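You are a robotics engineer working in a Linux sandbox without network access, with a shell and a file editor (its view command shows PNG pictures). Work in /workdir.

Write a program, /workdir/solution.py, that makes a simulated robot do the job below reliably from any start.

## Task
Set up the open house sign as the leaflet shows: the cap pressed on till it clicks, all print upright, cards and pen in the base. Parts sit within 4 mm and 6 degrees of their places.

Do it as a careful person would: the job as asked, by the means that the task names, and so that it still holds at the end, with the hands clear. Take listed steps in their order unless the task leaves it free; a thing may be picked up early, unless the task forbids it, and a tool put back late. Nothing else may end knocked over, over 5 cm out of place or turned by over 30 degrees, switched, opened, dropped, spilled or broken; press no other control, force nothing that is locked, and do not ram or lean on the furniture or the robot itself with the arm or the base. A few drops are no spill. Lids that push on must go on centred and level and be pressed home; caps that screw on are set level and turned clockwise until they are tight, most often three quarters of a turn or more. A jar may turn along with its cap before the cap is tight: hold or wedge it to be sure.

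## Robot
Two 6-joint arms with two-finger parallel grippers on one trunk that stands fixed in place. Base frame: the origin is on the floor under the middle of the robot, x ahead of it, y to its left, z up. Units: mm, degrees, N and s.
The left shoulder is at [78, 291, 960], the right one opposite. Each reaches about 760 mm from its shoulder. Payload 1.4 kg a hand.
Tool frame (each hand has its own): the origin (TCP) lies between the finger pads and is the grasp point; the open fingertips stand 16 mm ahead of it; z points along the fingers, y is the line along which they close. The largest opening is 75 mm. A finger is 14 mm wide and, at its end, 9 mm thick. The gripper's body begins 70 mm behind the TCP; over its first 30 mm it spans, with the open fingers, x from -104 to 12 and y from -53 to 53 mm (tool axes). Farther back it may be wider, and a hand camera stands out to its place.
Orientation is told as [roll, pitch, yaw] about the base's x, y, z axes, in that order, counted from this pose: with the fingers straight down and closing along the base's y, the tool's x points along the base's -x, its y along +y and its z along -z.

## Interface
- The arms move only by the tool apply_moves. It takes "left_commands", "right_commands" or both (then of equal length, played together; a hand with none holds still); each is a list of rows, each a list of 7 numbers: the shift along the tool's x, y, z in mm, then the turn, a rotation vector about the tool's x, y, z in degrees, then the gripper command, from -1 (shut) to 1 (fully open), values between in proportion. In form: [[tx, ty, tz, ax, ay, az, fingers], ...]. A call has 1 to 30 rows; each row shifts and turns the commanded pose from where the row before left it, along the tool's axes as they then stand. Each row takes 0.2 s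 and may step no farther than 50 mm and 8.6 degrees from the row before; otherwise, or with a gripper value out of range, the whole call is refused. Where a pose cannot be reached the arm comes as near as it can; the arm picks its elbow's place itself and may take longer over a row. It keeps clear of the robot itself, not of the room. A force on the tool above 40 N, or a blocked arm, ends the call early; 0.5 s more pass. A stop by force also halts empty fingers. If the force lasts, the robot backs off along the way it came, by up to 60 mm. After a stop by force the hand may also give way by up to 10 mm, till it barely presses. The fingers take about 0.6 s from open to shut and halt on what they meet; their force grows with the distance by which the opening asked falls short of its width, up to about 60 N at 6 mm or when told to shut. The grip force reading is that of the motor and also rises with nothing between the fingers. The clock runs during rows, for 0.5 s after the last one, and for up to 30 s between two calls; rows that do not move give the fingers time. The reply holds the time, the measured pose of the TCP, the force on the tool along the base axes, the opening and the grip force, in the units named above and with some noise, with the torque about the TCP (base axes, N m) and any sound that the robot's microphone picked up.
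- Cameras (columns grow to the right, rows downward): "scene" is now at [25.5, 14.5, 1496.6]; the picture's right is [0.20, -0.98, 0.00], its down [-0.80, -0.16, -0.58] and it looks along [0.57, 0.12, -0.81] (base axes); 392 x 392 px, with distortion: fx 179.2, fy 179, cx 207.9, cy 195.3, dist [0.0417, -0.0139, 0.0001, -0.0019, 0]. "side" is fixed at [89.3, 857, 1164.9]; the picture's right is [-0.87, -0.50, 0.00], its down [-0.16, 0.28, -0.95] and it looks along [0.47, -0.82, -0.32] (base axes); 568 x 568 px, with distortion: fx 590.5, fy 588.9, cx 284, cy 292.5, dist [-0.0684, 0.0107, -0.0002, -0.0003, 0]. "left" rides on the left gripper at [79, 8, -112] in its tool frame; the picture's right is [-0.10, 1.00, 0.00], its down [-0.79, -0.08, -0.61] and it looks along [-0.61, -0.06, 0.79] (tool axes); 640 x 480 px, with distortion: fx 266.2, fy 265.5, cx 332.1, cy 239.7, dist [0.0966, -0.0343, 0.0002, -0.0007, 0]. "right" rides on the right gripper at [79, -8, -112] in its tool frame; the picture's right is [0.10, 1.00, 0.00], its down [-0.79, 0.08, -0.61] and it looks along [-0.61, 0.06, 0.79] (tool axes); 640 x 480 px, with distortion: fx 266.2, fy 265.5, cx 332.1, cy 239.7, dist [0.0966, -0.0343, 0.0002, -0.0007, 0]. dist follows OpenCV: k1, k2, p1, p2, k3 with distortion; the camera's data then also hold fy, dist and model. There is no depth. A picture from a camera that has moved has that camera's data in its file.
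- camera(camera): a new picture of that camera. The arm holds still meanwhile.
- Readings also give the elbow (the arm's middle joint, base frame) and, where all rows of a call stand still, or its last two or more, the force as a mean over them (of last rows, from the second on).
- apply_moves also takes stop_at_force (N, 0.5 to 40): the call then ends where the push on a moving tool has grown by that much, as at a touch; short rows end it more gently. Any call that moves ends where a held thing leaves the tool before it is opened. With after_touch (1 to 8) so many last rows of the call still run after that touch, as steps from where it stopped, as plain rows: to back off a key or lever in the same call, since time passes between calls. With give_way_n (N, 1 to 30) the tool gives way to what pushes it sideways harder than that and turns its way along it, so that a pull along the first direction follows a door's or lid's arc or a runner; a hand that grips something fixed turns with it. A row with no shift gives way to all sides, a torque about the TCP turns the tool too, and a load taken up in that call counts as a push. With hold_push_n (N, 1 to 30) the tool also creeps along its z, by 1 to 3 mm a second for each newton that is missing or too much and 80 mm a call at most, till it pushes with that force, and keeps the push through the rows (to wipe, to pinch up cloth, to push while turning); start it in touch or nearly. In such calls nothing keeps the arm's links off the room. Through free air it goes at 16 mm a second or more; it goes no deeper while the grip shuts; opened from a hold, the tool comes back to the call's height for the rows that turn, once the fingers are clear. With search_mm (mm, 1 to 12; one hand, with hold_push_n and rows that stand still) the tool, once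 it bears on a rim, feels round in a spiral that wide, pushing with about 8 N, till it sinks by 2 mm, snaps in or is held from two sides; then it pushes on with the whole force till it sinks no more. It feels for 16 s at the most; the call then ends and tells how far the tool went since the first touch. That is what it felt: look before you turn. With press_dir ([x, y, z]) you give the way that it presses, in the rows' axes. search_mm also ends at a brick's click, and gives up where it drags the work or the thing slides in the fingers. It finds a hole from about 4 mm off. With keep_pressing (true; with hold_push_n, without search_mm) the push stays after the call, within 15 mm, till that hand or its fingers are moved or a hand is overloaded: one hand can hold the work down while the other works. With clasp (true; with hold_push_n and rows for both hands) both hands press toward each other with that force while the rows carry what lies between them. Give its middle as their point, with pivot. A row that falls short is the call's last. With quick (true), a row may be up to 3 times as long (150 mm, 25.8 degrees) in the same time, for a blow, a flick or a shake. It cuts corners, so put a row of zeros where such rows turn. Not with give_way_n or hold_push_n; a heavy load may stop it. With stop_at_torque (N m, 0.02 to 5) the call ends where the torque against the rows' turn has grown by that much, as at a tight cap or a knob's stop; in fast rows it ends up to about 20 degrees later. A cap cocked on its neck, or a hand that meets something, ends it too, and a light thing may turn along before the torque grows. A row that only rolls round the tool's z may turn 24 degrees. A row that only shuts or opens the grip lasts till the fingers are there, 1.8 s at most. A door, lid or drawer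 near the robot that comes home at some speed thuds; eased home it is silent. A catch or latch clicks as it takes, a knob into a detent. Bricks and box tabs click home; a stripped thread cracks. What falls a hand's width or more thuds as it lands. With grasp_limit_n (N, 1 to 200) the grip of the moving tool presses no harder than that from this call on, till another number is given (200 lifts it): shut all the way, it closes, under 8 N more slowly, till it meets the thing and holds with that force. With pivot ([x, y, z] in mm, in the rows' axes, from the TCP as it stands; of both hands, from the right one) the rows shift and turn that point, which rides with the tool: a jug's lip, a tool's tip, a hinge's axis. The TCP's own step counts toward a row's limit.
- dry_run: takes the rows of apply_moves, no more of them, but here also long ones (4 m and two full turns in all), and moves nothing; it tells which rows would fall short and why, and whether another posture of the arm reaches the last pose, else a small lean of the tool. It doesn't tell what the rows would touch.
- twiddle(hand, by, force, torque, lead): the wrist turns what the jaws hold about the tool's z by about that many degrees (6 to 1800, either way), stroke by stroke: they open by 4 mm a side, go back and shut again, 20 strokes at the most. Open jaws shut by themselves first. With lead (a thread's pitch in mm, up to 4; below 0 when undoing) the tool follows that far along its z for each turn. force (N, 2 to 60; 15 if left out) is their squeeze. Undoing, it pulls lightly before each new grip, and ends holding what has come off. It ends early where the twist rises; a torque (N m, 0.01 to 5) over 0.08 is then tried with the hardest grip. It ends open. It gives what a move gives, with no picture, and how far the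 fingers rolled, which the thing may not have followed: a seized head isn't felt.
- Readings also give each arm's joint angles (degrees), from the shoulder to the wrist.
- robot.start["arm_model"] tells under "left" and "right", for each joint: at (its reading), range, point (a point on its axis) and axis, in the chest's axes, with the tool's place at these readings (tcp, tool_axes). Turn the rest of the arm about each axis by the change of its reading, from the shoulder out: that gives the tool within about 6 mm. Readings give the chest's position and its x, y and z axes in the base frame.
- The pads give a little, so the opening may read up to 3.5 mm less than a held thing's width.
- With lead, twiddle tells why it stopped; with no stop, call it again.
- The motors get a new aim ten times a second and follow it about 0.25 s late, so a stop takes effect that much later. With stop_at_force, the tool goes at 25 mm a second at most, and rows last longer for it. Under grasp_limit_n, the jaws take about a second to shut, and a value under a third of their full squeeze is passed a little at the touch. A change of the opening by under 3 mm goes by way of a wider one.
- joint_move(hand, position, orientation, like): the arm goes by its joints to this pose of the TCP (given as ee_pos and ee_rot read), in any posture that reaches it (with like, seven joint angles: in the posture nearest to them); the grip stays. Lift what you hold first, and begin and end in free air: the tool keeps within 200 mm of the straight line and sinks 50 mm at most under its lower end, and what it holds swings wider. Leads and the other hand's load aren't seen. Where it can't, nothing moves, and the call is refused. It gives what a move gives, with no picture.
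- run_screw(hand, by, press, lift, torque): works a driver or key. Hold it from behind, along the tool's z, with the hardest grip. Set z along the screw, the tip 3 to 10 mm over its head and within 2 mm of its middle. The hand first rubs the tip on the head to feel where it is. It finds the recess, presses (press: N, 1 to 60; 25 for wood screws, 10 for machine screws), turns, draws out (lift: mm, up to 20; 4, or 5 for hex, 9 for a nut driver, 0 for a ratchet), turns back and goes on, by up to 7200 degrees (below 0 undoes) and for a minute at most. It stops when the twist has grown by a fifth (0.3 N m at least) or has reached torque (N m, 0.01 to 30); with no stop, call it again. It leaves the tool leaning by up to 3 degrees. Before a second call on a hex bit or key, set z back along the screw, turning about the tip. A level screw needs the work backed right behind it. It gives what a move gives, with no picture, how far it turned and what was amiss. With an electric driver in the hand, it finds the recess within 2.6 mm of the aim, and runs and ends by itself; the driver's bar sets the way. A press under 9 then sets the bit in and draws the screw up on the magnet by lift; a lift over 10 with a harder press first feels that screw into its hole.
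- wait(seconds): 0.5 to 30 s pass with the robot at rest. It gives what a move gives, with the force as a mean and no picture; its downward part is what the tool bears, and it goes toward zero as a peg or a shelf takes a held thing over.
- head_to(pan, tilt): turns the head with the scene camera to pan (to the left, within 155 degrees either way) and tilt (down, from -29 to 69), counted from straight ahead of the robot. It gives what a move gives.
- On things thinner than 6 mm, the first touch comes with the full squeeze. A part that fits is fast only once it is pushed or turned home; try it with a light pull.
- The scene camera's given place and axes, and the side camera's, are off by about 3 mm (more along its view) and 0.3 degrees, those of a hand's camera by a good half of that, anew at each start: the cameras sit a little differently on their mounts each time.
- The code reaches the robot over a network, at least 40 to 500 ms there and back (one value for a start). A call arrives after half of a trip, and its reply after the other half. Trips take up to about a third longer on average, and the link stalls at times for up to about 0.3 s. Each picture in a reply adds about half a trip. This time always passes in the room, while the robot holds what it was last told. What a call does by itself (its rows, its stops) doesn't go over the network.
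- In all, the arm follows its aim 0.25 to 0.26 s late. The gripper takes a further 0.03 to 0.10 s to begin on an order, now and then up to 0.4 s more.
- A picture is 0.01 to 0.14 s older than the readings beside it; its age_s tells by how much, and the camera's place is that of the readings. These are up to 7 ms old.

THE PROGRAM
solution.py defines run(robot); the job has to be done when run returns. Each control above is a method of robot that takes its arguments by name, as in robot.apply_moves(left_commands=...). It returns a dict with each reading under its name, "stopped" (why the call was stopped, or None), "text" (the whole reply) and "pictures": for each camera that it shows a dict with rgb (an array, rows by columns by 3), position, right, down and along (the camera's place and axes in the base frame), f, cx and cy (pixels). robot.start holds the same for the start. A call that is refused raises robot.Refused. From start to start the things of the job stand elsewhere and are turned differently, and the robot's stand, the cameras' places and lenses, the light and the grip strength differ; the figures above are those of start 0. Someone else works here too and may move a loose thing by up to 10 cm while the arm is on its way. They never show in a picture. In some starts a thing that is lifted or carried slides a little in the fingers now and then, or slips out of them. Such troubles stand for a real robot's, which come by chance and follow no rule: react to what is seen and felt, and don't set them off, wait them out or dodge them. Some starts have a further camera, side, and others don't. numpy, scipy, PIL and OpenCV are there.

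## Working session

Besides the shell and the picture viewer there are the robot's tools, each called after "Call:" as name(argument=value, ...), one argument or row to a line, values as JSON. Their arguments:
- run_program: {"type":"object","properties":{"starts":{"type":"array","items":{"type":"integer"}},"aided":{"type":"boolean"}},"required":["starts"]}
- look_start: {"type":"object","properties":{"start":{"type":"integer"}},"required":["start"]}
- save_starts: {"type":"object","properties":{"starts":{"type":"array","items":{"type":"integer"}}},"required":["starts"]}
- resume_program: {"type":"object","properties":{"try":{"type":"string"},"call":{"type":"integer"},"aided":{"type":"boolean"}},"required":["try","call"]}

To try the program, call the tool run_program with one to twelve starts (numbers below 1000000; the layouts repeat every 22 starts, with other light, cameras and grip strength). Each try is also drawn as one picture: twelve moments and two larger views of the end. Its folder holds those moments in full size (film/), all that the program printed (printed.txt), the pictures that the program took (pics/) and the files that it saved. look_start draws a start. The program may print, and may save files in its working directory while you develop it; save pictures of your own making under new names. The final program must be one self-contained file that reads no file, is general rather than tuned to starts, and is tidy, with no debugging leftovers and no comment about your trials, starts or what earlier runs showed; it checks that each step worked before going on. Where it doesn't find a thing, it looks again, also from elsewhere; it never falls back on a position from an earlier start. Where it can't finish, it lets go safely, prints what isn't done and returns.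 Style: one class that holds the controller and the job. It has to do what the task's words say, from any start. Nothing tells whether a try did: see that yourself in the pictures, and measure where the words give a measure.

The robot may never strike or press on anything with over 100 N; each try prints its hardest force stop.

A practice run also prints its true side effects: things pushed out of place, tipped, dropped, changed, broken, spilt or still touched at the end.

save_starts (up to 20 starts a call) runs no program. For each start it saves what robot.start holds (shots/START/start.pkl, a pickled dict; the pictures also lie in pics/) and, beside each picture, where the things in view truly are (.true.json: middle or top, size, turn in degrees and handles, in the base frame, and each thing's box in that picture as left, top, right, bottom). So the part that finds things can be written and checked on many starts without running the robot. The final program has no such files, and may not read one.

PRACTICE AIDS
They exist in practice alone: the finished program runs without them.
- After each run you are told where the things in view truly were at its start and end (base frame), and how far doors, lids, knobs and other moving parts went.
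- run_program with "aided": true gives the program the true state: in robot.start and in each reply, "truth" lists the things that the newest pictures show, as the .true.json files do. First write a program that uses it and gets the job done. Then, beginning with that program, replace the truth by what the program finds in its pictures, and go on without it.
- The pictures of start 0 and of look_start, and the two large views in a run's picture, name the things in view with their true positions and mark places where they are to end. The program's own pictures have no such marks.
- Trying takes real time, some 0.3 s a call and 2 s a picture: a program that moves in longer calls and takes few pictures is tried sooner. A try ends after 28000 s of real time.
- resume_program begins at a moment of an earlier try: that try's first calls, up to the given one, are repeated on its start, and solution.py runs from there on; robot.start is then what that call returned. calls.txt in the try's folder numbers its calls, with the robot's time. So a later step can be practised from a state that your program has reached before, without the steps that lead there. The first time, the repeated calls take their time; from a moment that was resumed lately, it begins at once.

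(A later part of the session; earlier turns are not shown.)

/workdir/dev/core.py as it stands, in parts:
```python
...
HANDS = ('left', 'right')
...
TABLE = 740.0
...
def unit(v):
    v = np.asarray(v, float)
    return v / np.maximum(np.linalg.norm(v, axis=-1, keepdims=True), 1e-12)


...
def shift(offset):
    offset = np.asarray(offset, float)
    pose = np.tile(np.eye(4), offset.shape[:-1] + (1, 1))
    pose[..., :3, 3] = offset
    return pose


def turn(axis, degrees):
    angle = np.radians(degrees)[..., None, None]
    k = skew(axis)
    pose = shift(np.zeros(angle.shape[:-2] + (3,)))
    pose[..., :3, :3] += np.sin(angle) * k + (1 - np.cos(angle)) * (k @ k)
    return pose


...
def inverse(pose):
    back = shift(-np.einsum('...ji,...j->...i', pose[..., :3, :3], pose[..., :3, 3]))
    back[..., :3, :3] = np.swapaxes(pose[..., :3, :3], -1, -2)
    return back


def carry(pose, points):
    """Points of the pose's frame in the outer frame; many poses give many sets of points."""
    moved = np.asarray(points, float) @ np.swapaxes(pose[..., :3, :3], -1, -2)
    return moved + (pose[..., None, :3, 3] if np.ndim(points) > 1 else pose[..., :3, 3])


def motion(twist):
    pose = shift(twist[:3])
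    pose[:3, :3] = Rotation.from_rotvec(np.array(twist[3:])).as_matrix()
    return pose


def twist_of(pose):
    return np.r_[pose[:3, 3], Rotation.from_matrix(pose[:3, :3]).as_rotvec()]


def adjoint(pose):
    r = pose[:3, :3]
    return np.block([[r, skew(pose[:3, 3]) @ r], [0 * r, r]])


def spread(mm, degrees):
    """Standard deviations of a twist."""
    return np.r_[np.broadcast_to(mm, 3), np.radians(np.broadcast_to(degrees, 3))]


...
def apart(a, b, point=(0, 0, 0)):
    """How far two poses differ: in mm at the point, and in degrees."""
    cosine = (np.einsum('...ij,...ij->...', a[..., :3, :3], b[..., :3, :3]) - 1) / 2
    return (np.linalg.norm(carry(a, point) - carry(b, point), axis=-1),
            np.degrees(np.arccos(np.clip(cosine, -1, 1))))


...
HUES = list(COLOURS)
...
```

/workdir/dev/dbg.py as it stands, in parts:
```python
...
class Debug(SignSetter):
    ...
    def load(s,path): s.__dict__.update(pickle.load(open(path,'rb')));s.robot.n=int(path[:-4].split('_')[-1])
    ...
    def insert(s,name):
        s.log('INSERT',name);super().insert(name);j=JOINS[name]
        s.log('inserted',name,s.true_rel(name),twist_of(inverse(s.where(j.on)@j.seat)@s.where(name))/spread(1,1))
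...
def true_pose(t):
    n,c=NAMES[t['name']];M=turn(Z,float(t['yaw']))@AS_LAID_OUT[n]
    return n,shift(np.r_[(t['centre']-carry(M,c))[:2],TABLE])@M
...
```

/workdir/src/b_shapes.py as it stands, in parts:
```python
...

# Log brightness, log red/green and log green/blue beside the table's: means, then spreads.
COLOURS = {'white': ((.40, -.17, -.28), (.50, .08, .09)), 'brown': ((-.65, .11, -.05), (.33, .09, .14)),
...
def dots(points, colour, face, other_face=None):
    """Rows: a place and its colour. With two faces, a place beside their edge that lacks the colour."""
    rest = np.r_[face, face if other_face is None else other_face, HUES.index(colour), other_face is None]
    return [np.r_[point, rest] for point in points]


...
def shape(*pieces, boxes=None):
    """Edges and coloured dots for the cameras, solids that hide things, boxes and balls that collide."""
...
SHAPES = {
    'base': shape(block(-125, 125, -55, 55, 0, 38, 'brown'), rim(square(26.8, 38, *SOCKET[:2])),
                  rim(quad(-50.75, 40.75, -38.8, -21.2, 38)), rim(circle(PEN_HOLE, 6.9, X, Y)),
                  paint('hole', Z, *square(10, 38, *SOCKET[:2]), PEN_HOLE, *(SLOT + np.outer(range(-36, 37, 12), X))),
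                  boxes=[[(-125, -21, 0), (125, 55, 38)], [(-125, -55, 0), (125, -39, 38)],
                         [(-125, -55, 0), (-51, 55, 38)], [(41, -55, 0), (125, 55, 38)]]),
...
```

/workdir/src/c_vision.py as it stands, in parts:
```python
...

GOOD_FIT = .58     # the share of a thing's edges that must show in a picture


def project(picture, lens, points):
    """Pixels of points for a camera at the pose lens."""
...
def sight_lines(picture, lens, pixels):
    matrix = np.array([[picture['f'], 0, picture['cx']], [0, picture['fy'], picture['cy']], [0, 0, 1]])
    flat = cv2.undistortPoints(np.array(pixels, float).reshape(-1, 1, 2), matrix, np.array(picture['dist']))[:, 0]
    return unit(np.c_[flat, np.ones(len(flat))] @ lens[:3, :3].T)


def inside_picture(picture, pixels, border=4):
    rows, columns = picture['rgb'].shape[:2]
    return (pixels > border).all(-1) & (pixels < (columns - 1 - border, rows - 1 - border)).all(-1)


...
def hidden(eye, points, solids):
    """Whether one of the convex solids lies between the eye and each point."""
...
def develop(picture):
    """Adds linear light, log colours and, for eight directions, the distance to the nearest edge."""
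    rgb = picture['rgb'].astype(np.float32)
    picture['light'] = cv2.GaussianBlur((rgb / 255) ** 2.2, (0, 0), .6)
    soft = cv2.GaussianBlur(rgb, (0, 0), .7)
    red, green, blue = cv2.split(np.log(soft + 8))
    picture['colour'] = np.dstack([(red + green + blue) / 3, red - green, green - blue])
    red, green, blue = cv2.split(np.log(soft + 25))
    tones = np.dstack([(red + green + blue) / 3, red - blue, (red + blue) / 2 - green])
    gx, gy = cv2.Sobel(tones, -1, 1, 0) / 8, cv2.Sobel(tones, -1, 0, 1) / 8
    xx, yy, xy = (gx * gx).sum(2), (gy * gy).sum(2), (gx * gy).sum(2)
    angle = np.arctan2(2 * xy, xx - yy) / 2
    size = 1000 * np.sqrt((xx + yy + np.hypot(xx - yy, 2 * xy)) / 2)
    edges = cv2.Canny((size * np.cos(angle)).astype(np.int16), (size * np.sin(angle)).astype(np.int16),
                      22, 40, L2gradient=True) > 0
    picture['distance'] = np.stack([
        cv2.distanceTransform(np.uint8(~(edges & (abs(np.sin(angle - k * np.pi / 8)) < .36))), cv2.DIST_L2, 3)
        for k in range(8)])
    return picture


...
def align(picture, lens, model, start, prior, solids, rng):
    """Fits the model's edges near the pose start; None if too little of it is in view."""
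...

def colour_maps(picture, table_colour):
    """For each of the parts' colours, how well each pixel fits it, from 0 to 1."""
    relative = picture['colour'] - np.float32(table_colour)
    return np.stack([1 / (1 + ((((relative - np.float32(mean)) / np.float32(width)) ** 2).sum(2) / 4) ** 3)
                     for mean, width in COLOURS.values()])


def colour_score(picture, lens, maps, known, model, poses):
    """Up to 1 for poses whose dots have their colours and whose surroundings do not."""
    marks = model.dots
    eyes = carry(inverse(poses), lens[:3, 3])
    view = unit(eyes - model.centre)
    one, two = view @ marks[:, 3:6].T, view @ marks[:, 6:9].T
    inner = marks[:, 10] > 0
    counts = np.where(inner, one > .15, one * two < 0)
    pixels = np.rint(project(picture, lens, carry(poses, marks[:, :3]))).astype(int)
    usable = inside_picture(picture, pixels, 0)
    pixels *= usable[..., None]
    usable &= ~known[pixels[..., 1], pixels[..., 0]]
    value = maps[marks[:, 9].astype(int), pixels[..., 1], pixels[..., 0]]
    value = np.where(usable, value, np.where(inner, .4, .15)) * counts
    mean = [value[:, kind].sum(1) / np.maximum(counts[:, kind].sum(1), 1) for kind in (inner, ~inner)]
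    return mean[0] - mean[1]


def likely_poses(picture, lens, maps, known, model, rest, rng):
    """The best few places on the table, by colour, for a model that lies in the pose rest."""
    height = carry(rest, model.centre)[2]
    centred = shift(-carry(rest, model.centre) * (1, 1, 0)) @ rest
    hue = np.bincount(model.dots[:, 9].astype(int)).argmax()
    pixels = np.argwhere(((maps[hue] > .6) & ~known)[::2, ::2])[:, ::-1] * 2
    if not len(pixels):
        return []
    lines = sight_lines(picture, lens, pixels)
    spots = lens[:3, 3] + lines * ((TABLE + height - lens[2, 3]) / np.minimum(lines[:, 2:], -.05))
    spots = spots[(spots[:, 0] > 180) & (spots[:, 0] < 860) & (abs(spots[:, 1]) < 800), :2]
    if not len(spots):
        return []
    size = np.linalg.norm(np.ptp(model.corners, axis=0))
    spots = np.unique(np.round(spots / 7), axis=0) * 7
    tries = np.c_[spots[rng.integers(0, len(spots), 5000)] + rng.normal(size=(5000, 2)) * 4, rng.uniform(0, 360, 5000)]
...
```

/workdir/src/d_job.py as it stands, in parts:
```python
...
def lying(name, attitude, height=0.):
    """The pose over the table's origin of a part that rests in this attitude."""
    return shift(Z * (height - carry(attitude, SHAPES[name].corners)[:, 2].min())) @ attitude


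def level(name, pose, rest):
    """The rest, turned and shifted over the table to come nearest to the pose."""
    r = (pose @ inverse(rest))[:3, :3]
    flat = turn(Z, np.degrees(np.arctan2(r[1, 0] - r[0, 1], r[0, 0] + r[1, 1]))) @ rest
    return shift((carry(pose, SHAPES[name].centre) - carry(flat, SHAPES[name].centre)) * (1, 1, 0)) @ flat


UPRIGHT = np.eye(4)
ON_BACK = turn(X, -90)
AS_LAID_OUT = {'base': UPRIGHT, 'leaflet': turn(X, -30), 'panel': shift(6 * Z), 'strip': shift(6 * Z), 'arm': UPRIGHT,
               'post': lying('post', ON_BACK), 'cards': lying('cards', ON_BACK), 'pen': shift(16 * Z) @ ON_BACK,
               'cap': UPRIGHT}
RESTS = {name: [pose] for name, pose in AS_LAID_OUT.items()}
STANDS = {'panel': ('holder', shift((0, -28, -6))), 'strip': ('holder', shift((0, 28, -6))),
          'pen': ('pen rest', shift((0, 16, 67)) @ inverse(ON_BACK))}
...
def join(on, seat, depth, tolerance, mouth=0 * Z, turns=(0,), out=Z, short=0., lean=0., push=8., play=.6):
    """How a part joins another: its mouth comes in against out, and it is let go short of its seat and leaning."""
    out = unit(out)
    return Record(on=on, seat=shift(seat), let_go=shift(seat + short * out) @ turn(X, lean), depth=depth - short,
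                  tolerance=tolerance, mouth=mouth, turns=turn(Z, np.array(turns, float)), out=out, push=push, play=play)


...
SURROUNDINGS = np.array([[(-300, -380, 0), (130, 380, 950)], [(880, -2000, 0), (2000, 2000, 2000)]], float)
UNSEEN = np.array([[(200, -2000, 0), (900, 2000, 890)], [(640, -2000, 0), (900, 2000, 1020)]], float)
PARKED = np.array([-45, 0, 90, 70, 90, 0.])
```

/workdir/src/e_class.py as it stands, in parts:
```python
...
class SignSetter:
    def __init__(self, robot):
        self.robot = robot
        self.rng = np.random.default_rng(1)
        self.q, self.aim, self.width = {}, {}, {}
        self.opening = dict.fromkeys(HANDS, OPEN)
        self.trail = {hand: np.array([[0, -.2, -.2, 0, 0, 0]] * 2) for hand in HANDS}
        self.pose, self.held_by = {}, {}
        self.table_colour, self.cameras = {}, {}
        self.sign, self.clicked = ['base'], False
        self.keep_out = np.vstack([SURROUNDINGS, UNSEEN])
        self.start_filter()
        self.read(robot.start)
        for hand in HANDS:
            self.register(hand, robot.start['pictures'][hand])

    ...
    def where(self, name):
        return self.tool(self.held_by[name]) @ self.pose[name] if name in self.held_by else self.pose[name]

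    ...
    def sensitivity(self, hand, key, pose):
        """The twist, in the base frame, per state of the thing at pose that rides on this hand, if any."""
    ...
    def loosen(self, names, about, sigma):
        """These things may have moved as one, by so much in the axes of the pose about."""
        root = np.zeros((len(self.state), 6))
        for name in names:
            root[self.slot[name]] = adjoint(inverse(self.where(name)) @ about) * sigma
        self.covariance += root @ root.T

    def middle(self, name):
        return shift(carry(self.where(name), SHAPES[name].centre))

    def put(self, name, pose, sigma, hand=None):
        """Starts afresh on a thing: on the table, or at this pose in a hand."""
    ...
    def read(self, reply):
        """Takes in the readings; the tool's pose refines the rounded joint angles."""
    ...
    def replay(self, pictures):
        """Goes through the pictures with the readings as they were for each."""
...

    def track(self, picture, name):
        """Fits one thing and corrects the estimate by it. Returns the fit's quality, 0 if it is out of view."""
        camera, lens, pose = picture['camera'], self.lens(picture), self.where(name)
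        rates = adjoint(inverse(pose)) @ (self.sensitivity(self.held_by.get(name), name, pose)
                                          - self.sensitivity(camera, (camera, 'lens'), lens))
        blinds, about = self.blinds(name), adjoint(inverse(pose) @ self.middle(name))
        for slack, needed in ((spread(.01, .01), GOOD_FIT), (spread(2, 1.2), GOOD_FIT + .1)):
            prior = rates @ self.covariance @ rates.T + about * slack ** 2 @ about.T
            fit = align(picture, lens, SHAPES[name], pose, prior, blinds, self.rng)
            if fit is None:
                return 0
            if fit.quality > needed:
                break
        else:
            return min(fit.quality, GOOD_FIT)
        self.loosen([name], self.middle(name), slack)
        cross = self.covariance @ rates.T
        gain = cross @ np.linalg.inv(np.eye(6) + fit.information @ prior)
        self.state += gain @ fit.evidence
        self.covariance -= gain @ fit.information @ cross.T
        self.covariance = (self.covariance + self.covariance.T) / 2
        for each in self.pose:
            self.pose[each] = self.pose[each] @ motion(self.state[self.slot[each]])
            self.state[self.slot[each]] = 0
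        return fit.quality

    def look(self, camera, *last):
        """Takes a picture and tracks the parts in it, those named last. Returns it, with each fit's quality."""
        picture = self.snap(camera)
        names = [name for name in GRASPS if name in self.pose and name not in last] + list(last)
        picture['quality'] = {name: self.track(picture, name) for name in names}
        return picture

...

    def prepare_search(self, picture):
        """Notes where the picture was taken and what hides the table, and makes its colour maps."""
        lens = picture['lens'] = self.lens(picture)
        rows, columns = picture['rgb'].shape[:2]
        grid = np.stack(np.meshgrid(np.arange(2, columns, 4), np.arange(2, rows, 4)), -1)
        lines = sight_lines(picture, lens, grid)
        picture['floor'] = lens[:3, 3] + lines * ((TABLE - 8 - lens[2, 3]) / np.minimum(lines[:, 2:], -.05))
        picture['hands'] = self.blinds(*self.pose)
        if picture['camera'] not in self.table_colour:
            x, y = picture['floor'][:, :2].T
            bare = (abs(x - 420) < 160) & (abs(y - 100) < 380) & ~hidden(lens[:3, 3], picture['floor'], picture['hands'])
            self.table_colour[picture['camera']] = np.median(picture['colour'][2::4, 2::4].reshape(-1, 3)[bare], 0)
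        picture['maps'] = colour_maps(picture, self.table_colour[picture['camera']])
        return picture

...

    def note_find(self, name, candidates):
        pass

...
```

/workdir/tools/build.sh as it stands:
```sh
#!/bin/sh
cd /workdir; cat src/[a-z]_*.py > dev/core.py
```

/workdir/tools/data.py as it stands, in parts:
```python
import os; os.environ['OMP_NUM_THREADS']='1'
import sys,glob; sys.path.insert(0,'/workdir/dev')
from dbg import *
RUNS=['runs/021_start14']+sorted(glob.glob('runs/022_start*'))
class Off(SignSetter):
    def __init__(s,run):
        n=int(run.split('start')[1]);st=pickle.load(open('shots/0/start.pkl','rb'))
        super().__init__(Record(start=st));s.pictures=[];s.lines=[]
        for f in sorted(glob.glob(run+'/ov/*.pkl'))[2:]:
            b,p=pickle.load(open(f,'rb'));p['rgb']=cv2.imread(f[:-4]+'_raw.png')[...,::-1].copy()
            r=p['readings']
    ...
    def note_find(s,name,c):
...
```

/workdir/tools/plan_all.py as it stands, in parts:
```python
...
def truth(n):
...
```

```bash
cd /workdir; cat > tools/col3.py <<'E'
import sys; sys.path.insert(0,'/workdir/dev')
from dbg import *
R=np.load('dev/colours.npy');R=R[~((R[:,0]==10)&(R[:,1]>3)&(R[:,1]<8))]
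rel=R[:,4:7]-R[:,7:10]
np.set_printoptions(precision=2)
for h in range(-1,7):
    k=R[:,3]==h;print((HUES+['table'])[h].ljust(6),k.sum(),*[np.percentile(rel[k,j],[3,15,50,85,97]) for j in range(3)])
for r in range(13):
    print(r,*[R[(R[:,0]==r)&(R[:,1]==k),7:10][0] for k in (0,4,8) if ((R[:,0]==r)&(R[:,1]==k)).any()])
cols={-1:(0,200,200),0:(200,200,200),1:(30,80,160),2:(120,0,120),3:(0,140,255),4:(0,0,0),5:(200,60,0),6:(0,0,255)}
ims=[]
for a,b,ra,rb in((2,0,(-1.3,1),(-2.3,1)),(2,1,(-1.3,1),(-.8,1.4)),(1,0,(-.8,1.4),(-2.3,1))):
    im=np.full((500,500,3),255,np.uint8)
    for i in np.random.default_rng(0).permutation(len(R))[:40000]:
        x=int((rel[i,a]-ra[0])/(ra[1]-ra[0])*500);y=int(500-(rel[i,b]-rb[0])/(rb[1]-rb[0])*500)
        if 0<=x<500 and 0<=y<500: im[y,x]=cols[int(R[i,3])] if R[i,3]!=0 else (0,170,0)
    cv2.drawMarker(im,(int(-ra[0]/(ra[1]-ra[0])*500),int(500+rb[0]/(rb[1]-rb[0])*500)),(0,0,0));ims.append(im)
cv2.imwrite('view/a.png',np.hstack(ims))
E
python3 tools/col3.py
```

```text
table  6830 [-0.37 -0.12  0.06  0.24  0.4 ] [-0.1  -0.03 -0.    0.02  0.04] [-0.09 -0.02  0.02  0.06  0.09]
white  6435 [-0.57 -0.26  0.27  0.59  0.76] [-0.23 -0.19 -0.15 -0.06  0.  ] [-0.38 -0.32 -0.26 -0.14 -0.04]
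brown  4080 [-1.41 -1.   -0.5  -0.3  -0.16] [0.01 0.06 0.1  0.15 0.23] [-0.19 -0.15 -0.09  0.11  0.17]
hole   989 [-2.24 -1.99 -1.43 -0.81 -0.57] [-0.06  0.01  0.18  0.29  0.39] [-0.25 -0.2  -0.1   0.06  0.14]
gold   954 [-1.17 -0.77 -0.45 -0.06  0.22] [-0.11 -0.02  0.08  0.19  0.25] [-0.15  0.    0.28  0.6   0.85]
black  536 [-1.62 -1.35 -1.11 -0.63 -0.21] [-0.16 -0.13 -0.03  0.03  0.1 ] [-0.36 -0.31 -0.14  0.05  0.16]
navy   1715 [-1.22 -1.09 -0.91 -0.57 -0.19] [-0.39 -0.22 -0.11 -0.03  0.05] [-0.84 -0.71 -0.54 -0.38 -0.28]
red    416 [-1.11 -0.99 -0.84 -0.63 -0.33] [0.25 0.5  0.71 0.86 0.94] [-0.16 -0.06  0.03  0.08  0.11]
0 [5.32 0.13 0.39] [5.26 0.2  0.39] [5.15 0.24 0.41]
1 [4.67 0.25 0.39] [4.75 0.24 0.4 ] [4.76 0.23 0.39]
2 [5.05 0.19 0.33] [4.97 0.19 0.32] [4.91 0.22 0.35]
3 [4.69 0.2  0.35] [5.05 0.15 0.36] [5.02 0.21 0.37]
4 [4.68 0.24 0.28] [5.15 0.19 0.24] [4.97 0.21 0.28]
5 [4.62 0.25 0.42] [4.89 0.22 0.38] [4.86 0.24 0.42]
6 [4.9  0.23 0.43] [4.96 0.21 0.43] [5.   0.2  0.39]
7 [4.38 0.22 0.32] [4.46 0.2  0.38] [4.77 0.18 0.31]
8 [4.75 0.22 0.35] [4.97 0.21 0.36] [4.85 0.24 0.36]
9 [4.82 0.26 0.38] [4.94 0.29 0.41] [5.01 0.27 0.39]
10 [4.63 0.32 0.47] [4.93 0.23 0.38]
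11 [4.51 0.19 0.38] [4.87 0.2  0.37] [4.85 0.19 0.36]
12 [4.62 0.24 0.43] [4.82 0.22 0.41] [4.86 0.29 0.44]
```

View /workdir/view/a.png

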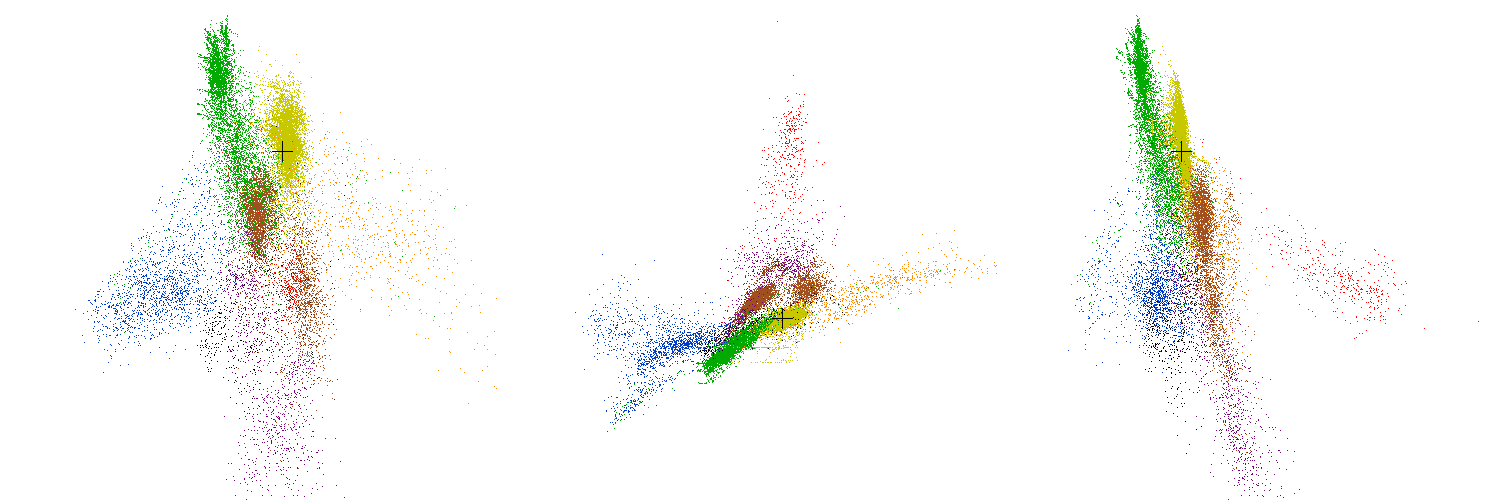

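```bash
cd /workdir; python3 - <<'E'
import sys; sys.path.insert(0,'/workdir/dev')
from dbg import *
R=np.load('dev/colours.npy');R=R[~((R[:,0]==10)&(R[:,1]>3)&(R[:,1]<8))]
r=R[:,4:7]-R[:,7:10]
for kb in (0,.06,.1):
  F=np.c_[r[:,0],r[:,1]+r[:,2],r[:,1]-.5*r[:,2]+kb*r[:,0]]
  print(kb)
  for h in range(-1,7):
    k=R[:,3]==h;lo,m,hi=np.percentile(F[k],[12,50,88],axis=0);print((HUES+['table'])[h].ljust(6),np.round((lo+hi+m)/3,2).tolist(),np.round((hi-lo)/2.35,3).tolist())
E
```

```text
0
table  [0.06, 0.01, -0.01] [0.173, 0.06, 0.018]
white  [0.19, -0.37, -0.02] [0.395, 0.15, 0.03]
brown  [-0.61, 0.06, 0.12] [0.329, 0.153, 0.043]
hole   [-1.42, 0.08, 0.2] [0.538, 0.234, 0.093]
gold   [-0.43, 0.38, -0.06] [0.352, 0.384, 0.069]
black  [-1.02, -0.17, 0.03] [0.352, 0.235, 0.04]
navy   [-0.84, -0.67, 0.14] [0.254, 0.196, 0.121]
red    [-0.82, 0.7, 0.68] [0.182, 0.205, 0.161]
0.06
table  [0.06, 0.01, -0.01] [0.173, 0.06, 0.015]
white  [0.19, -0.37, -0.0] [0.395, 0.15, 0.018]
brown  [-0.61, 0.06, 0.08] [0.329, 0.153, 0.053]
hole   [-1.42, 0.08, 0.11] [0.538, 0.234, 0.065]
gold   [-0.43, 0.38, -0.09] [0.352, 0.384, 0.075]
black  [-1.02, -0.17, -0.03] [0.352, 0.235, 0.028]
navy   [-0.84, -0.67, 0.09] [0.254, 0.196, 0.112]
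red    [-0.82, 0.7, 0.63] [0.182, 0.205, 0.154]
0.1
table  [0.06, 0.01, -0.01] [0.173, 0.06, 0.016]
white  [0.19, -0.37, 0.0] [0.395, 0.15, 0.026]
brown  [-0.61, 0.06, 0.06] [0.329, 0.153, 0.062]
hole   [-1.42, 0.08, 0.06] [0.538, 0.234, 0.052]
gold   [-0.43, 0.38, -0.1] [0.352, 0.384, 0.081]
black  [-1.02, -0.17, -0.07] [0.352, 0.235, 0.031]
navy   [-0.84, -0.67, 0.06] [0.254, 0.196, 0.104]
red    [-0.82, 0.7, 0.6] [0.182, 0.205, 0.15]
```

```bash
cd /workdir; python3 - <<'E'
p='src/b_shapes.py';s=open(p).read()
old=s[s.index("# Log brightness"):s.index("HUES = ")]
new='''# Brightness, warmth and redness beside the table's, as logarithms: means, then spreads.
COLOURS = {'table': ((.03, 0, -.01), (.25, .07, .025)), 'white': ((.25, -.38, -.02), (.42, .15, .04)),
           'brown': ((-.62, .06, .12), (.33, .15, .05)), 'hole': ((-1.45, .08, .2), (.5, .25, .1)),
           'gold': ((-.4, .45, -.06), (.4, .35, .08)), 'black': ((-1.15, -.2, .03), (.4, .22, .06)),
           'navy': ((-.85, -.7, .14), (.35, .22, .13)), 'red': ((-.75, .7, .65), (.35, .25, .2))}
'''
s=s.replace(old,new)
open(p,'w').write(s)

p='src/c_vision.py';s=open(p).read()
s=s.replace("np.dstack([(red + green + blue) / 3, red - green, green - blue])","np.dstack([(red + green + blue) / 3, red - blue, red - 1.5 * green + .5 * blue])")
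s=s[:s.index("def colour_maps(")]+'''def colour_maps(picture, table_colour):
    """For each colour, how sure it is that a pixel has it rather than the table's or some other, from 0 to 1."""
    relative = picture['colour'] - np.float32(table_colour)
    density = np.stack([(1 + (((relative - np.float32(mean)) / np.float32(width)) ** 2).sum(2) / 4) ** -3.5
                        / np.float32(np.prod(width)) for mean, width in COLOURS.values()])
    rivals = 5 + density[0] * np.float32(np.arange(len(density)) > 0)[:, None, None]
    return density / (density + rivals)


def colour_at(picture, points, hues):
    """The colour maps' values where the points show, and whether they show apart from all that is known."""
    pixels = np.rint(project(picture, picture['lens'], points)).astype(int)
    shown = inside_picture(picture, pixels, 0)
    column, row = pixels[..., 0] * shown, pixels[..., 1] * shown
    return picture['maps'][hues, row, column], shown & ~picture['known'][row, column]


def colour_score(pictures, model, poses):
    """Up to 1 for poses whose dots have their colours in the pictures and whose surroundings do not."""
    marks = model.dots
    kinds, points, back = np.c_[marks[:, 10], 1 - marks[:, 10]], carry(poses, marks[:, :3]), inverse(poses)
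    count = .08 * kinds.sum(0)
    total = count * (0, .5)
    for picture in pictures:
        view = unit(carry(back, picture['lens'][:3, 3]) - model.centre)
        one, two = view @ marks[:, 3:6].T, view @ marks[:, 6:9].T
        value, shown = colour_at(picture, points, marks[:, 9].astype(int))
        shown &= np.where(marks[:, 10] > 0, one > .15, one * two < 0)
        count, total = count + shown @ kinds, total + value * shown @ kinds
    return total / count @ (1, -1)


def likely_poses(pictures, model, rest, spots, rng):
    """The best few places among the spots of the table, by colour, for a model that lies in the pose rest."""
    centre = carry(rest, model.centre)
    hue = np.bincount(model.dots[:, 9].astype(int)).argmax()
    value, shown = np.array([colour_at(picture, spots + centre * Z, hue) for picture in pictures]).swapaxes(0, 1)
    chance = ((value * shown).sum(0) / (shown.sum(0) + .3)) ** 4 + 1e-9
    size = np.linalg.norm(np.ptp(model.corners, axis=0))
    tries = np.c_[rng.choice(spots, 2500, p=chance / chance.sum())[:, :2], rng.uniform(0, 360, 2500)]
    for step in (12, 7, 4, 2.5, 1.5, 0):
        poses = shift(np.c_[tries[:, :2], np.full(len(tries), TABLE)]) @ turn(Z, tries[:, 2]) @ shift(-centre * (1, 1, 0)) @ rest
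        scores = colour_score(pictures, model, poses)
        best, free = [], np.ones(len(tries), bool)
        while free.any() and len(best) < (10 if step > 3 else 5):
            best.append(np.flatnonzero(free)[scores[free].argmax()])
            gap = tries - tries[best[-1]]
            free &= (np.hypot(gap[:, 0], gap[:, 1]) > size / 5) | (np.cos(np.radians(gap[:, 2])) < .85)
        seeds = np.vstack([tries[best], tries[best[:3]] + (0, 0, 180)])
        noise = rng.normal(size=(40, len(seeds), 3)) * step * (1, 1, 130 / size)
        tries = np.vstack([seeds, *(seeds + noise)])
    return [Record(score=scores[i], pose=poses[i], rest=rest) for i in best]

'''
open(p,'w').write(s)

p='src/e_class.py';s=open(p).read()
old=s[s.index("    def track("):s.index("    def look(")]
new='''    def seen_rates(self, picture, name):
        """The twist of a thing, in its own frame and as the picture's camera sees it, per state."""
        camera, pose = picture['camera'], self.where(name)
        return adjoint(inverse(pose)) @ (self.sensitivity(self.held_by.get(name), name, pose)
                                         - self.sensitivity(camera, (camera, 'lens'), self.lens(picture)))

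    def correct(self, rates, information, evidence):
        cross = self.covariance @ rates.T
        gain = cross @ np.linalg.inv(np.eye(6) + information @ rates @ cross)
        self.state += gain @ evidence
        self.covariance -= gain @ information @ cross.T
        self.covariance = (self.covariance + self.covariance.T) / 2
        for each in self.pose:
            self.pose[each] = self.pose[each] @ motion(self.state[self.slot[each]])
            self.state[self.slot[each]] = 0

    def track(self, picture, name):
        """Fits one thing and corrects the estimate by it. Returns the fit's quality, 0 if it is out of view."""
        lens, pose, rates = self.lens(picture), self.where(name), self.seen_rates(picture, name)
        blinds, about = self.blinds(name), adjoint(inverse(pose) @ self.middle(name))
        for slack, needed in ((spread(.01, .01), GOOD_FIT), (spread(2, 1.2), GOOD_FIT + .1)):
            prior = rates @ self.covariance @ rates.T + about * slack ** 2 @ about.T
            fit = align(picture, lens, SHAPES[name], pose, prior, blinds, self.rng)
            if fit is None:
                return 0
            if fit.quality > needed:
                self.loosen([name], self.middle(name), slack)
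                self.correct(rates, fit.information, fit.evidence)
                return fit.quality
        return min(fit.quality, GOOD_FIT)

'''
s=s.replace(old,new)
old=s[s.index("    def prepare_search("):s.index("    def note_find(")]
new='''    def prepare(self, pictures, *but):
        """Notes for each picture its camera's pose, its colours and what the known things hide in it."""
        for picture in self.replay(pictures):
            lens = picture['lens'] = self.lens(picture)
            rows, columns = picture['rgb'].shape[:2]
            grid = np.stack(np.meshgrid(np.arange(2, columns, 4), np.arange(2, rows, 4)), -1)
            lines = sight_lines(picture, lens, grid)
            floor = lens[:3, 3] + lines * ((TABLE - 8 - lens[2, 3]) / np.minimum(lines[:, 2:], -.05))
            picture['solids'] = self.blinds(*but)
            known = hidden(lens[:3, 3], floor, picture['solids'])
            picture['known'] = cv2.resize(np.uint8(known).reshape(grid.shape[:2]), (columns, rows)) > 0
            if 'maps' not in picture:
                bare = (abs(floor[:, 0] - 440) < 150) & (abs(floor[:, 1] - 130) < 330) & ~known
                colours = self.table_colours.setdefault(picture['camera'], [])
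                colours += list(picture['colour'][2::4, 2::4].reshape(-1, 3)[bare][::5])
                picture['maps'] = colour_maps(picture, np.median(colours or picture['colour'].reshape(-1, 3), 0))

    def search(self, name, pictures, rests):
        """The best match in the prepared pictures for a thing that lies in one of the rests."""
        model = SHAPES[name]
        candidates = [c for rest in rests for c in likely_poses(pictures, model, rest, SPOTS, self.rng)]
        candidates = sorted(candidates, key=lambda c: -c.score)[:6]
        for c in candidates:
            fits = []
            for picture in sorted(pictures, key=lambda p: -colour_score([p], model, c.pose[None])[0])[:4]:
                root = adjoint(inverse(c.pose) @ shift(carry(c.pose, model.centre))) * spread((4, 4, 2), (1, 1, 3))
                fit = align(picture, picture['lens'], model, c.pose, root @ root.T, picture['solids'], self.rng)
                if fit:
                    colour = colour_score([picture], model, fit.pose[None])[0]
                    fits.append((fit.quality * min(fit.quality / GOOD_FIT, 1) * colour, min(fit.count, 80), fit.pose))
            c.score = sum(score * count for score, count, _ in fits) / (sum(fit[1] for fit in fits) + 15)
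            c.pose = max(fits, key=lambda fit: fit[0] * fit[1])[2] if fits else c.pose
        self.note_find(name, candidates)
        return max(candidates, key=lambda c: c.score)

    def calibrate(self, pictures):
        """Finds the base with each camera on its own, which ties the arms to the head."""
        self.prepare(pictures, 'base')
        matches = [(self.search('base', [picture], [UPRIGHT]), picture) for picture in pictures]
        matches.sort(key=lambda match: -match[0].score)
        self.put('base', level('base', matches[0][0].pose, shift(TABLE * Z)), spread((40, 40, .2), (.05, .05, 5)))
        for camera in HANDS:
            match, picture = next((match for match in matches if match[1]['camera'] == camera), (None, None))
            if match is None or match.score < FOUND:
                del self.pose['base']
                return False
            for _ in self.replay([picture]):
                seen = inverse(self.pose['base']) @ self.lens(picture) @ inverse(picture['lens']) @ match.pose
                seen = min((seen, seen @ turn(Z, 180)), key=lambda pose: -pose[0, 0])
                information = np.diag(spread(3, 1.5) ** -2)
                self.correct(self.seen_rates(picture, 'base'), information, information @ twist_of(seen))
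                self.track(picture, 'base')
        return True

    def find(self, name, pictures, rests):
        """Searches the pictures for a thing and starts to track it. Returns whether it was found."""
        self.prepare(pictures, name)
        match = self.search(name, pictures, rests)
        if match.score < FOUND:
            return False
        pose = level(name, match.pose, shift(TABLE * Z) @ match.rest)
        in_stand = name in STANDS and match.rest is AS_LAID_OUT[name]
        if in_stand and name != 'pen' and pose[0, 1] < 0:
            pose = pose @ turn(Z, 180)
        self.put(name, pose, spread((1, 1, .8), (1.5, 1.5, 1)) if in_stand else spread(.2, .05))
        if in_stand:
            self.put(STANDS[name][0], pose @ STANDS[name][1], 0)
        self.loosen([name] + [STANDS[name][0]] if in_stand else [name], self.middle(name), spread((4, 4, 0), (0, 0, 2)))
        self.note_track(name, [self.track(picture, name) for picture in self.replay(pictures)])
        return True

    def note_track(self, name, qualities):
        pass

'''
s=s.replace(old,new).replace("self.table_colour, self.cameras","self.table_colours, self.cameras")
open(p,'w').write(s)
p='src/c_vision.py';s=open(p).read()
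s=s.replace("must show in a picture\n","must show in a picture\nFOUND = .2         # the score, by edges and colours, from which a match counts\n")
open(p,'w').write(s)
p='src/d_job.py';s=open(p).read()
s=s.replace("UNSEEN =","GRID = 8.\nSPOTS = np.stack(np.meshgrid(np.arange(160, 880, GRID), np.arange(-560, 880, GRID), TABLE, indexing='ij'), -1).reshape(-1, 3)\nUNSEEN =")
s=s.replace("""AS_LAID_OUT = {'base': UPRIGHT, 'leaflet': turn(X, -30), 'panel': shift(6 * Z), 'strip': shift(6 * Z), 'arm': UPRIGHT,
               'post': lying('post', ON_BACK), 'cards': lying('cards', ON_BACK), 'pen': shift(16 * Z) @ ON_BACK,
               'cap': UPRIGHT}""","""AS_LAID_OUT = {'base': UPRIGHT, 'panel': shift(6 * Z), 'leaflet': turn(X, -30), 'post': lying('post', ON_BACK),
               'arm': UPRIGHT, 'cards': lying('cards', ON_BACK), 'strip': shift(6 * Z), 'pen': shift(16 * Z) @ ON_BACK,
               'cap': UPRIGHT}""")
open(p,'w').write(s)
E
sh tools/build.sh
cat > tools/fnd.py <<'E'
import sys; sys.path.insert(0,'tools')
from data import *
class F(Off):
    def note_track(s,n,Q): s.q_[n]=''.join('.' if q==0 else str(min(9,int(q*10))) for q in Q)
    def note_find(s,n,c):
        super().note_find(n,c);c=sorted(c,key=lambda x:-x.score);b=c[0]
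        rest=[x.score for x in c[1:] if apart(x.pose,b.pose,SHAPES[n].centre)[0]>15]
        flip=[x.score for x in c[1:] if apart(x.pose,b.pose,SHAPES[n].centre)[0]<45 and apart(x.pose,b.pose)[1]>150]
        s.sc[n]='%d/%d/%d'%(100*b.score,100*max(rest+[0]),100*max(flip+[0]))
for run in [r for r in RUNS if len(sys.argv)<2 or r.split('start')[1] in sys.argv[1].split(',')]:
    s=F(run);s.q_={};s.sc={};t=time.time()
    ok=s.calibrate(s.pictures);out=[run[9:],ok,'%.0fs'%(time.time()-t)]
    for n,r in AS_LAID_OUT.items():
        f=s.find(n,s.pictures,[r]);out.append('%s %s'%(n[:3],s.sc[n])+('' if f else ' MISS'))
    for t_ in s.truth.values():
        n,M=true_pose(t_)
        if n in s.pose:
            d,a=apart(s.pose[n],M,SHAPES[n].centre);a=min(a%90,-a%90) if n=='cap' else a
            if d>8 or a>3: out.append('BAD %s %.0f %.0f'%(n,d,a))
    print(*out,'%.0fs'%(time.time()-t),flush=True)
    if len(sys.argv)>2: print('\n'.join(s.lines));print(s.q_)
    pickle.dump({k:v for k,v in s.__dict__.items() if k not in('pictures','robot','cameras')},open(run+'/found.pkl','wb'))
E
(python3 tools/fnd.py 14,100,101,102,103,104,105 > /tmp/f1 2>&1 & python3 tools/fnd.py 106,107,108,109,110,111 > /tmp/f2 2>&1; wait); cat /tmp/f1 /tmp/f2
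```

```text
start14 False 6s bas 31/3/19 pan 41/7/39 lea 42/14/0 pos 5/3/2 MISS arm 3/2/0 MISS car 44/13/38 str 2/2/0 MISS pen 32/17/17 cap 11/1/11 MISS 20s
start100 True 4s bas 49/10/33 pan 35/9/34 lea 50/17/0 pos 40/25/14 arm 38/6/13 car 56/0/50 str 3/0/3 MISS pen 16/14/0 MISS cap 54/0/53 18s
start101 True 5s bas 54/8/30 pan 39/6/36 lea 41/23/0 pos 26/4/10 arm 8/3/3 MISS car 49/0/41 str 0/0/0 MISS pen 24/8/8 cap 6/0/5 MISS BAD base 10 0 BAD post 10 0 BAD panel 11 0 BAD cards 10 0 BAD pen 9 0 18s
start102 True 4s bas 44/6/29 pan 45/12/45 lea 50/12/0 pos 23/10/11 arm 21/5/3 car 50/8/47 str 3/0/1 MISS pen 37/8/9 cap 53/0/52 19s
start103 True 4s bas 44/13/26 pan 41/5/38 lea 58/13/0 pos 38/12/19 arm 31/3/10 car 45/8/40 str 3/3/0 MISS pen 30/26/26 cap 40/0/0 18s
start104 True 4s bas 49/5/28 pan 42/5/41 lea 35/14/0 pos 41/14/19 arm 43/9/9 car 49/5/45 str 5/0/0 MISS pen 19/11/11 MISS cap 53/0/53 19s
start105 True 4s bas 41/14/29 pan 34/8/34 lea 55/12/0 pos 41/31/24 arm 40/8/13 car 53/13/49 str 2/1/0 MISS pen 27/10/10 cap 53/0/53 18s
start106 True 5s bas 59/9/38 pan 36/13/36 lea 48/9/0 pos 38/16/0 arm 43/7/11 car 51/7/43 str 7/2/7 MISS pen 16/3/3 MISS cap 43/0/34 20s
start107 True 4s bas 48/6/27 pan 49/9/47 lea 49/15/0 pos 40/21/15 arm 36/6/12 car 54/8/49 str 4/0/0 MISS pen 22/9/13 cap 51/0/51 19s
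start108 True 4s bas 51/12/31 pan 34/9/31 lea 52/15/0 pos 42/11/27 arm 5/3/3 MISS car 58/15/52 str 3/0/3 MISS pen 35/15/15 cap 34/0/30 18s
start109 True 4s bas 38/0/21 pan 42/5/42 lea 51/21/0 pos 16/14/5 MISS arm 16/6/7 MISS car 52/13/48 str 5/4/4 MISS pen 41/19/19 cap 41/10/0 18s
start110 True 4s bas 46/13/31 pan 37/7/37 lea 49/10/0 pos 37/17/11 arm 31/7/11 car 53/11/50 str 4/0/2 MISS pen 24/13/13 cap 52/0/48 17s
start111 True 4s bas 54/7/29 pan 48/14/45 lea 20/14/0 pos 31/10/0 arm 36/3/12 car 55/14/49 str 5/1/4 MISS pen 31/17/23 cap 47/0/47 BAD post 54 180 19s
```

```bash
cd /workdir; cat > tools/maps.py <<'E'
import sys; sys.path.insert(0,'tools')
from data import *
# maps.py start hue ids...
s=Off([r for r in RUNS if r.split('start')[1]==sys.argv[1]][0]);s.__dict__.update(pickle.load(open([r for r in RUNS if r.split('start')[1]==sys.argv[1]][0]+'/found.pkl','rb')));s.table_colours={}
s.prepare(s.pictures);t=[]
for k in map(int,sys.argv[3].split(',')):
    p=s.pictures[k];m=np.uint8(p['maps'][HUES.index(sys.argv[2])]*255);m=np.dstack([m,m,np.maximum(m,p['known']*np.uint8(120))])
    f=(lambda x:cv2.resize(x[::-1,::-1] if k<8 else x,(400,300),interpolation=cv2.INTER_AREA))
    t.append(np.vstack([f(p['rgb'][...,::-1]),f(m)]))
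cv2.imwrite(sys.argv[4],np.hstack(t))
E
python3 tools/maps.py 14 white 0,1,3,7 view/a.png;python3 tools/maps.py 108 white 1,2,3,6 view/b.png; python3 -c "
import cv2,numpy as np;cv2.imwrite('view/a.png',np.vstack([cv2.imread('view/a.png'),cv2.imread('view/b.png')]))"; python3 tools/fnd.py 108,14 v | grep -v "^base" | cut -c1-200
```

```text
start14 False 5s bas 31/3/19 pan 41/7/39 lea 42/14/0 pos 5/3/2 MISS arm 3/2/0 MISS car 44/13/38 str 2/2/0 MISS pen 32/17/17 cap 11/1/11 MISS 18s
panel   0.42(580,-58,63) 0.39(577,-57,-116) 0.08(594,-83,17) 0.06(607,-9,61) 0.03(559,-88,64)
leaflet 0.43(762,211,-89) 0.15(556,-307,-179) 0.02(647,43,-118) 0.01(520,-295,-101) 0.00(461,-372,-155)
post    0.06(581,349,-85) 0.03(625,353,-86) 0.02(571,350,92) 0.01(499,344,-85) 0.00(640,355,92)
arm     0.04(552,361,-174) 0.02(745,838,179) 0.01(574,345,5) -0.00(641,347,1) -0.02(631,359,178)
cards   0.45(303,-32,-87) 0.38(303,-32,92) 0.16(303,-33,91) 0.14(804,19,0) 0.09(804,19,176)
strip   0.03(531,664,12) 0.02(495,701,-129) -0.01(496,700,47) -0.02(480,677,-136) -0.04(478,676,44)
pen     0.32(380,-160,-61) 0.18(397,-151,119) 0.10(431,-132,118) 0.02(430,-133,-61) -0.01(533,113,67)
cap     0.12(428,340,94) 0.11(428,340,4) 0.11(428,340,-175) 0.11(428,340,-85) 0.02(855,821,29)
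{'base': '989999999', 'panel': '99.969979', 'leaflet': '.77..8666', 'cards': '8...6.969', 'pen': '9...857..'}
start108 True 4s bas 51/12/31 pan 34/9/31 lea 52/15/0 pos 42/11/27 arm 5/3/3 MISS car 58/15/52 str 3/0/3 MISS pen 35/15/15 cap 34/0/30 18s
panel   0.34(575,-121,-88) 0.31(575,-121,91) 0.09(575,-54,91) 0.07(584,-153,104) 0.04(603,-114,120)
leaflet 0.53(707,83,-88) 0.15(476,-355,-179) 0.15(596,-356,-179) 0.05(737,759,-92) 0.02(701,-112,176)
post    0.42(381,357,-89) 0.28(379,356,89) 0.11(278,356,90) 0.11(546,442,104) 0.09(548,446,-76)
arm     0.06(585,445,13) 0.04(572,453,-166) 0.03(882,534,-92) 0.03(676,874,96) -0.02(669,875,-89)
cards   0.59(397,-66,-67) 0.52(397,-66,112) 0.17(401,-77,112) 0.15(403,-82,-67) 0.05(413,-65,-93)
strip   0.04(483,624,-157) 0.04(483,623,22) -0.03(430,616,-130) -0.04(433,618,49) -0.04(448,643,-128)
pen     0.35(302,-211,-99) 0.15(322,-214,80) 0.07(338,-217,80) 0.00(574,-202,79) 0.00(575,-203,-97)
cap     0.34(260,149,33) 0.30(260,150,-145) 0.30(260,150,124) 0.30(260,150,-55) 0.29(260,150,34)
{'base': '999999998', 'panel': '98..989..', 'leaflet': '.89..9999', 'post': '6988...98', 'cards': '9...999.8', 'pen': '....8....', 'cap': '8..6...97'}
```

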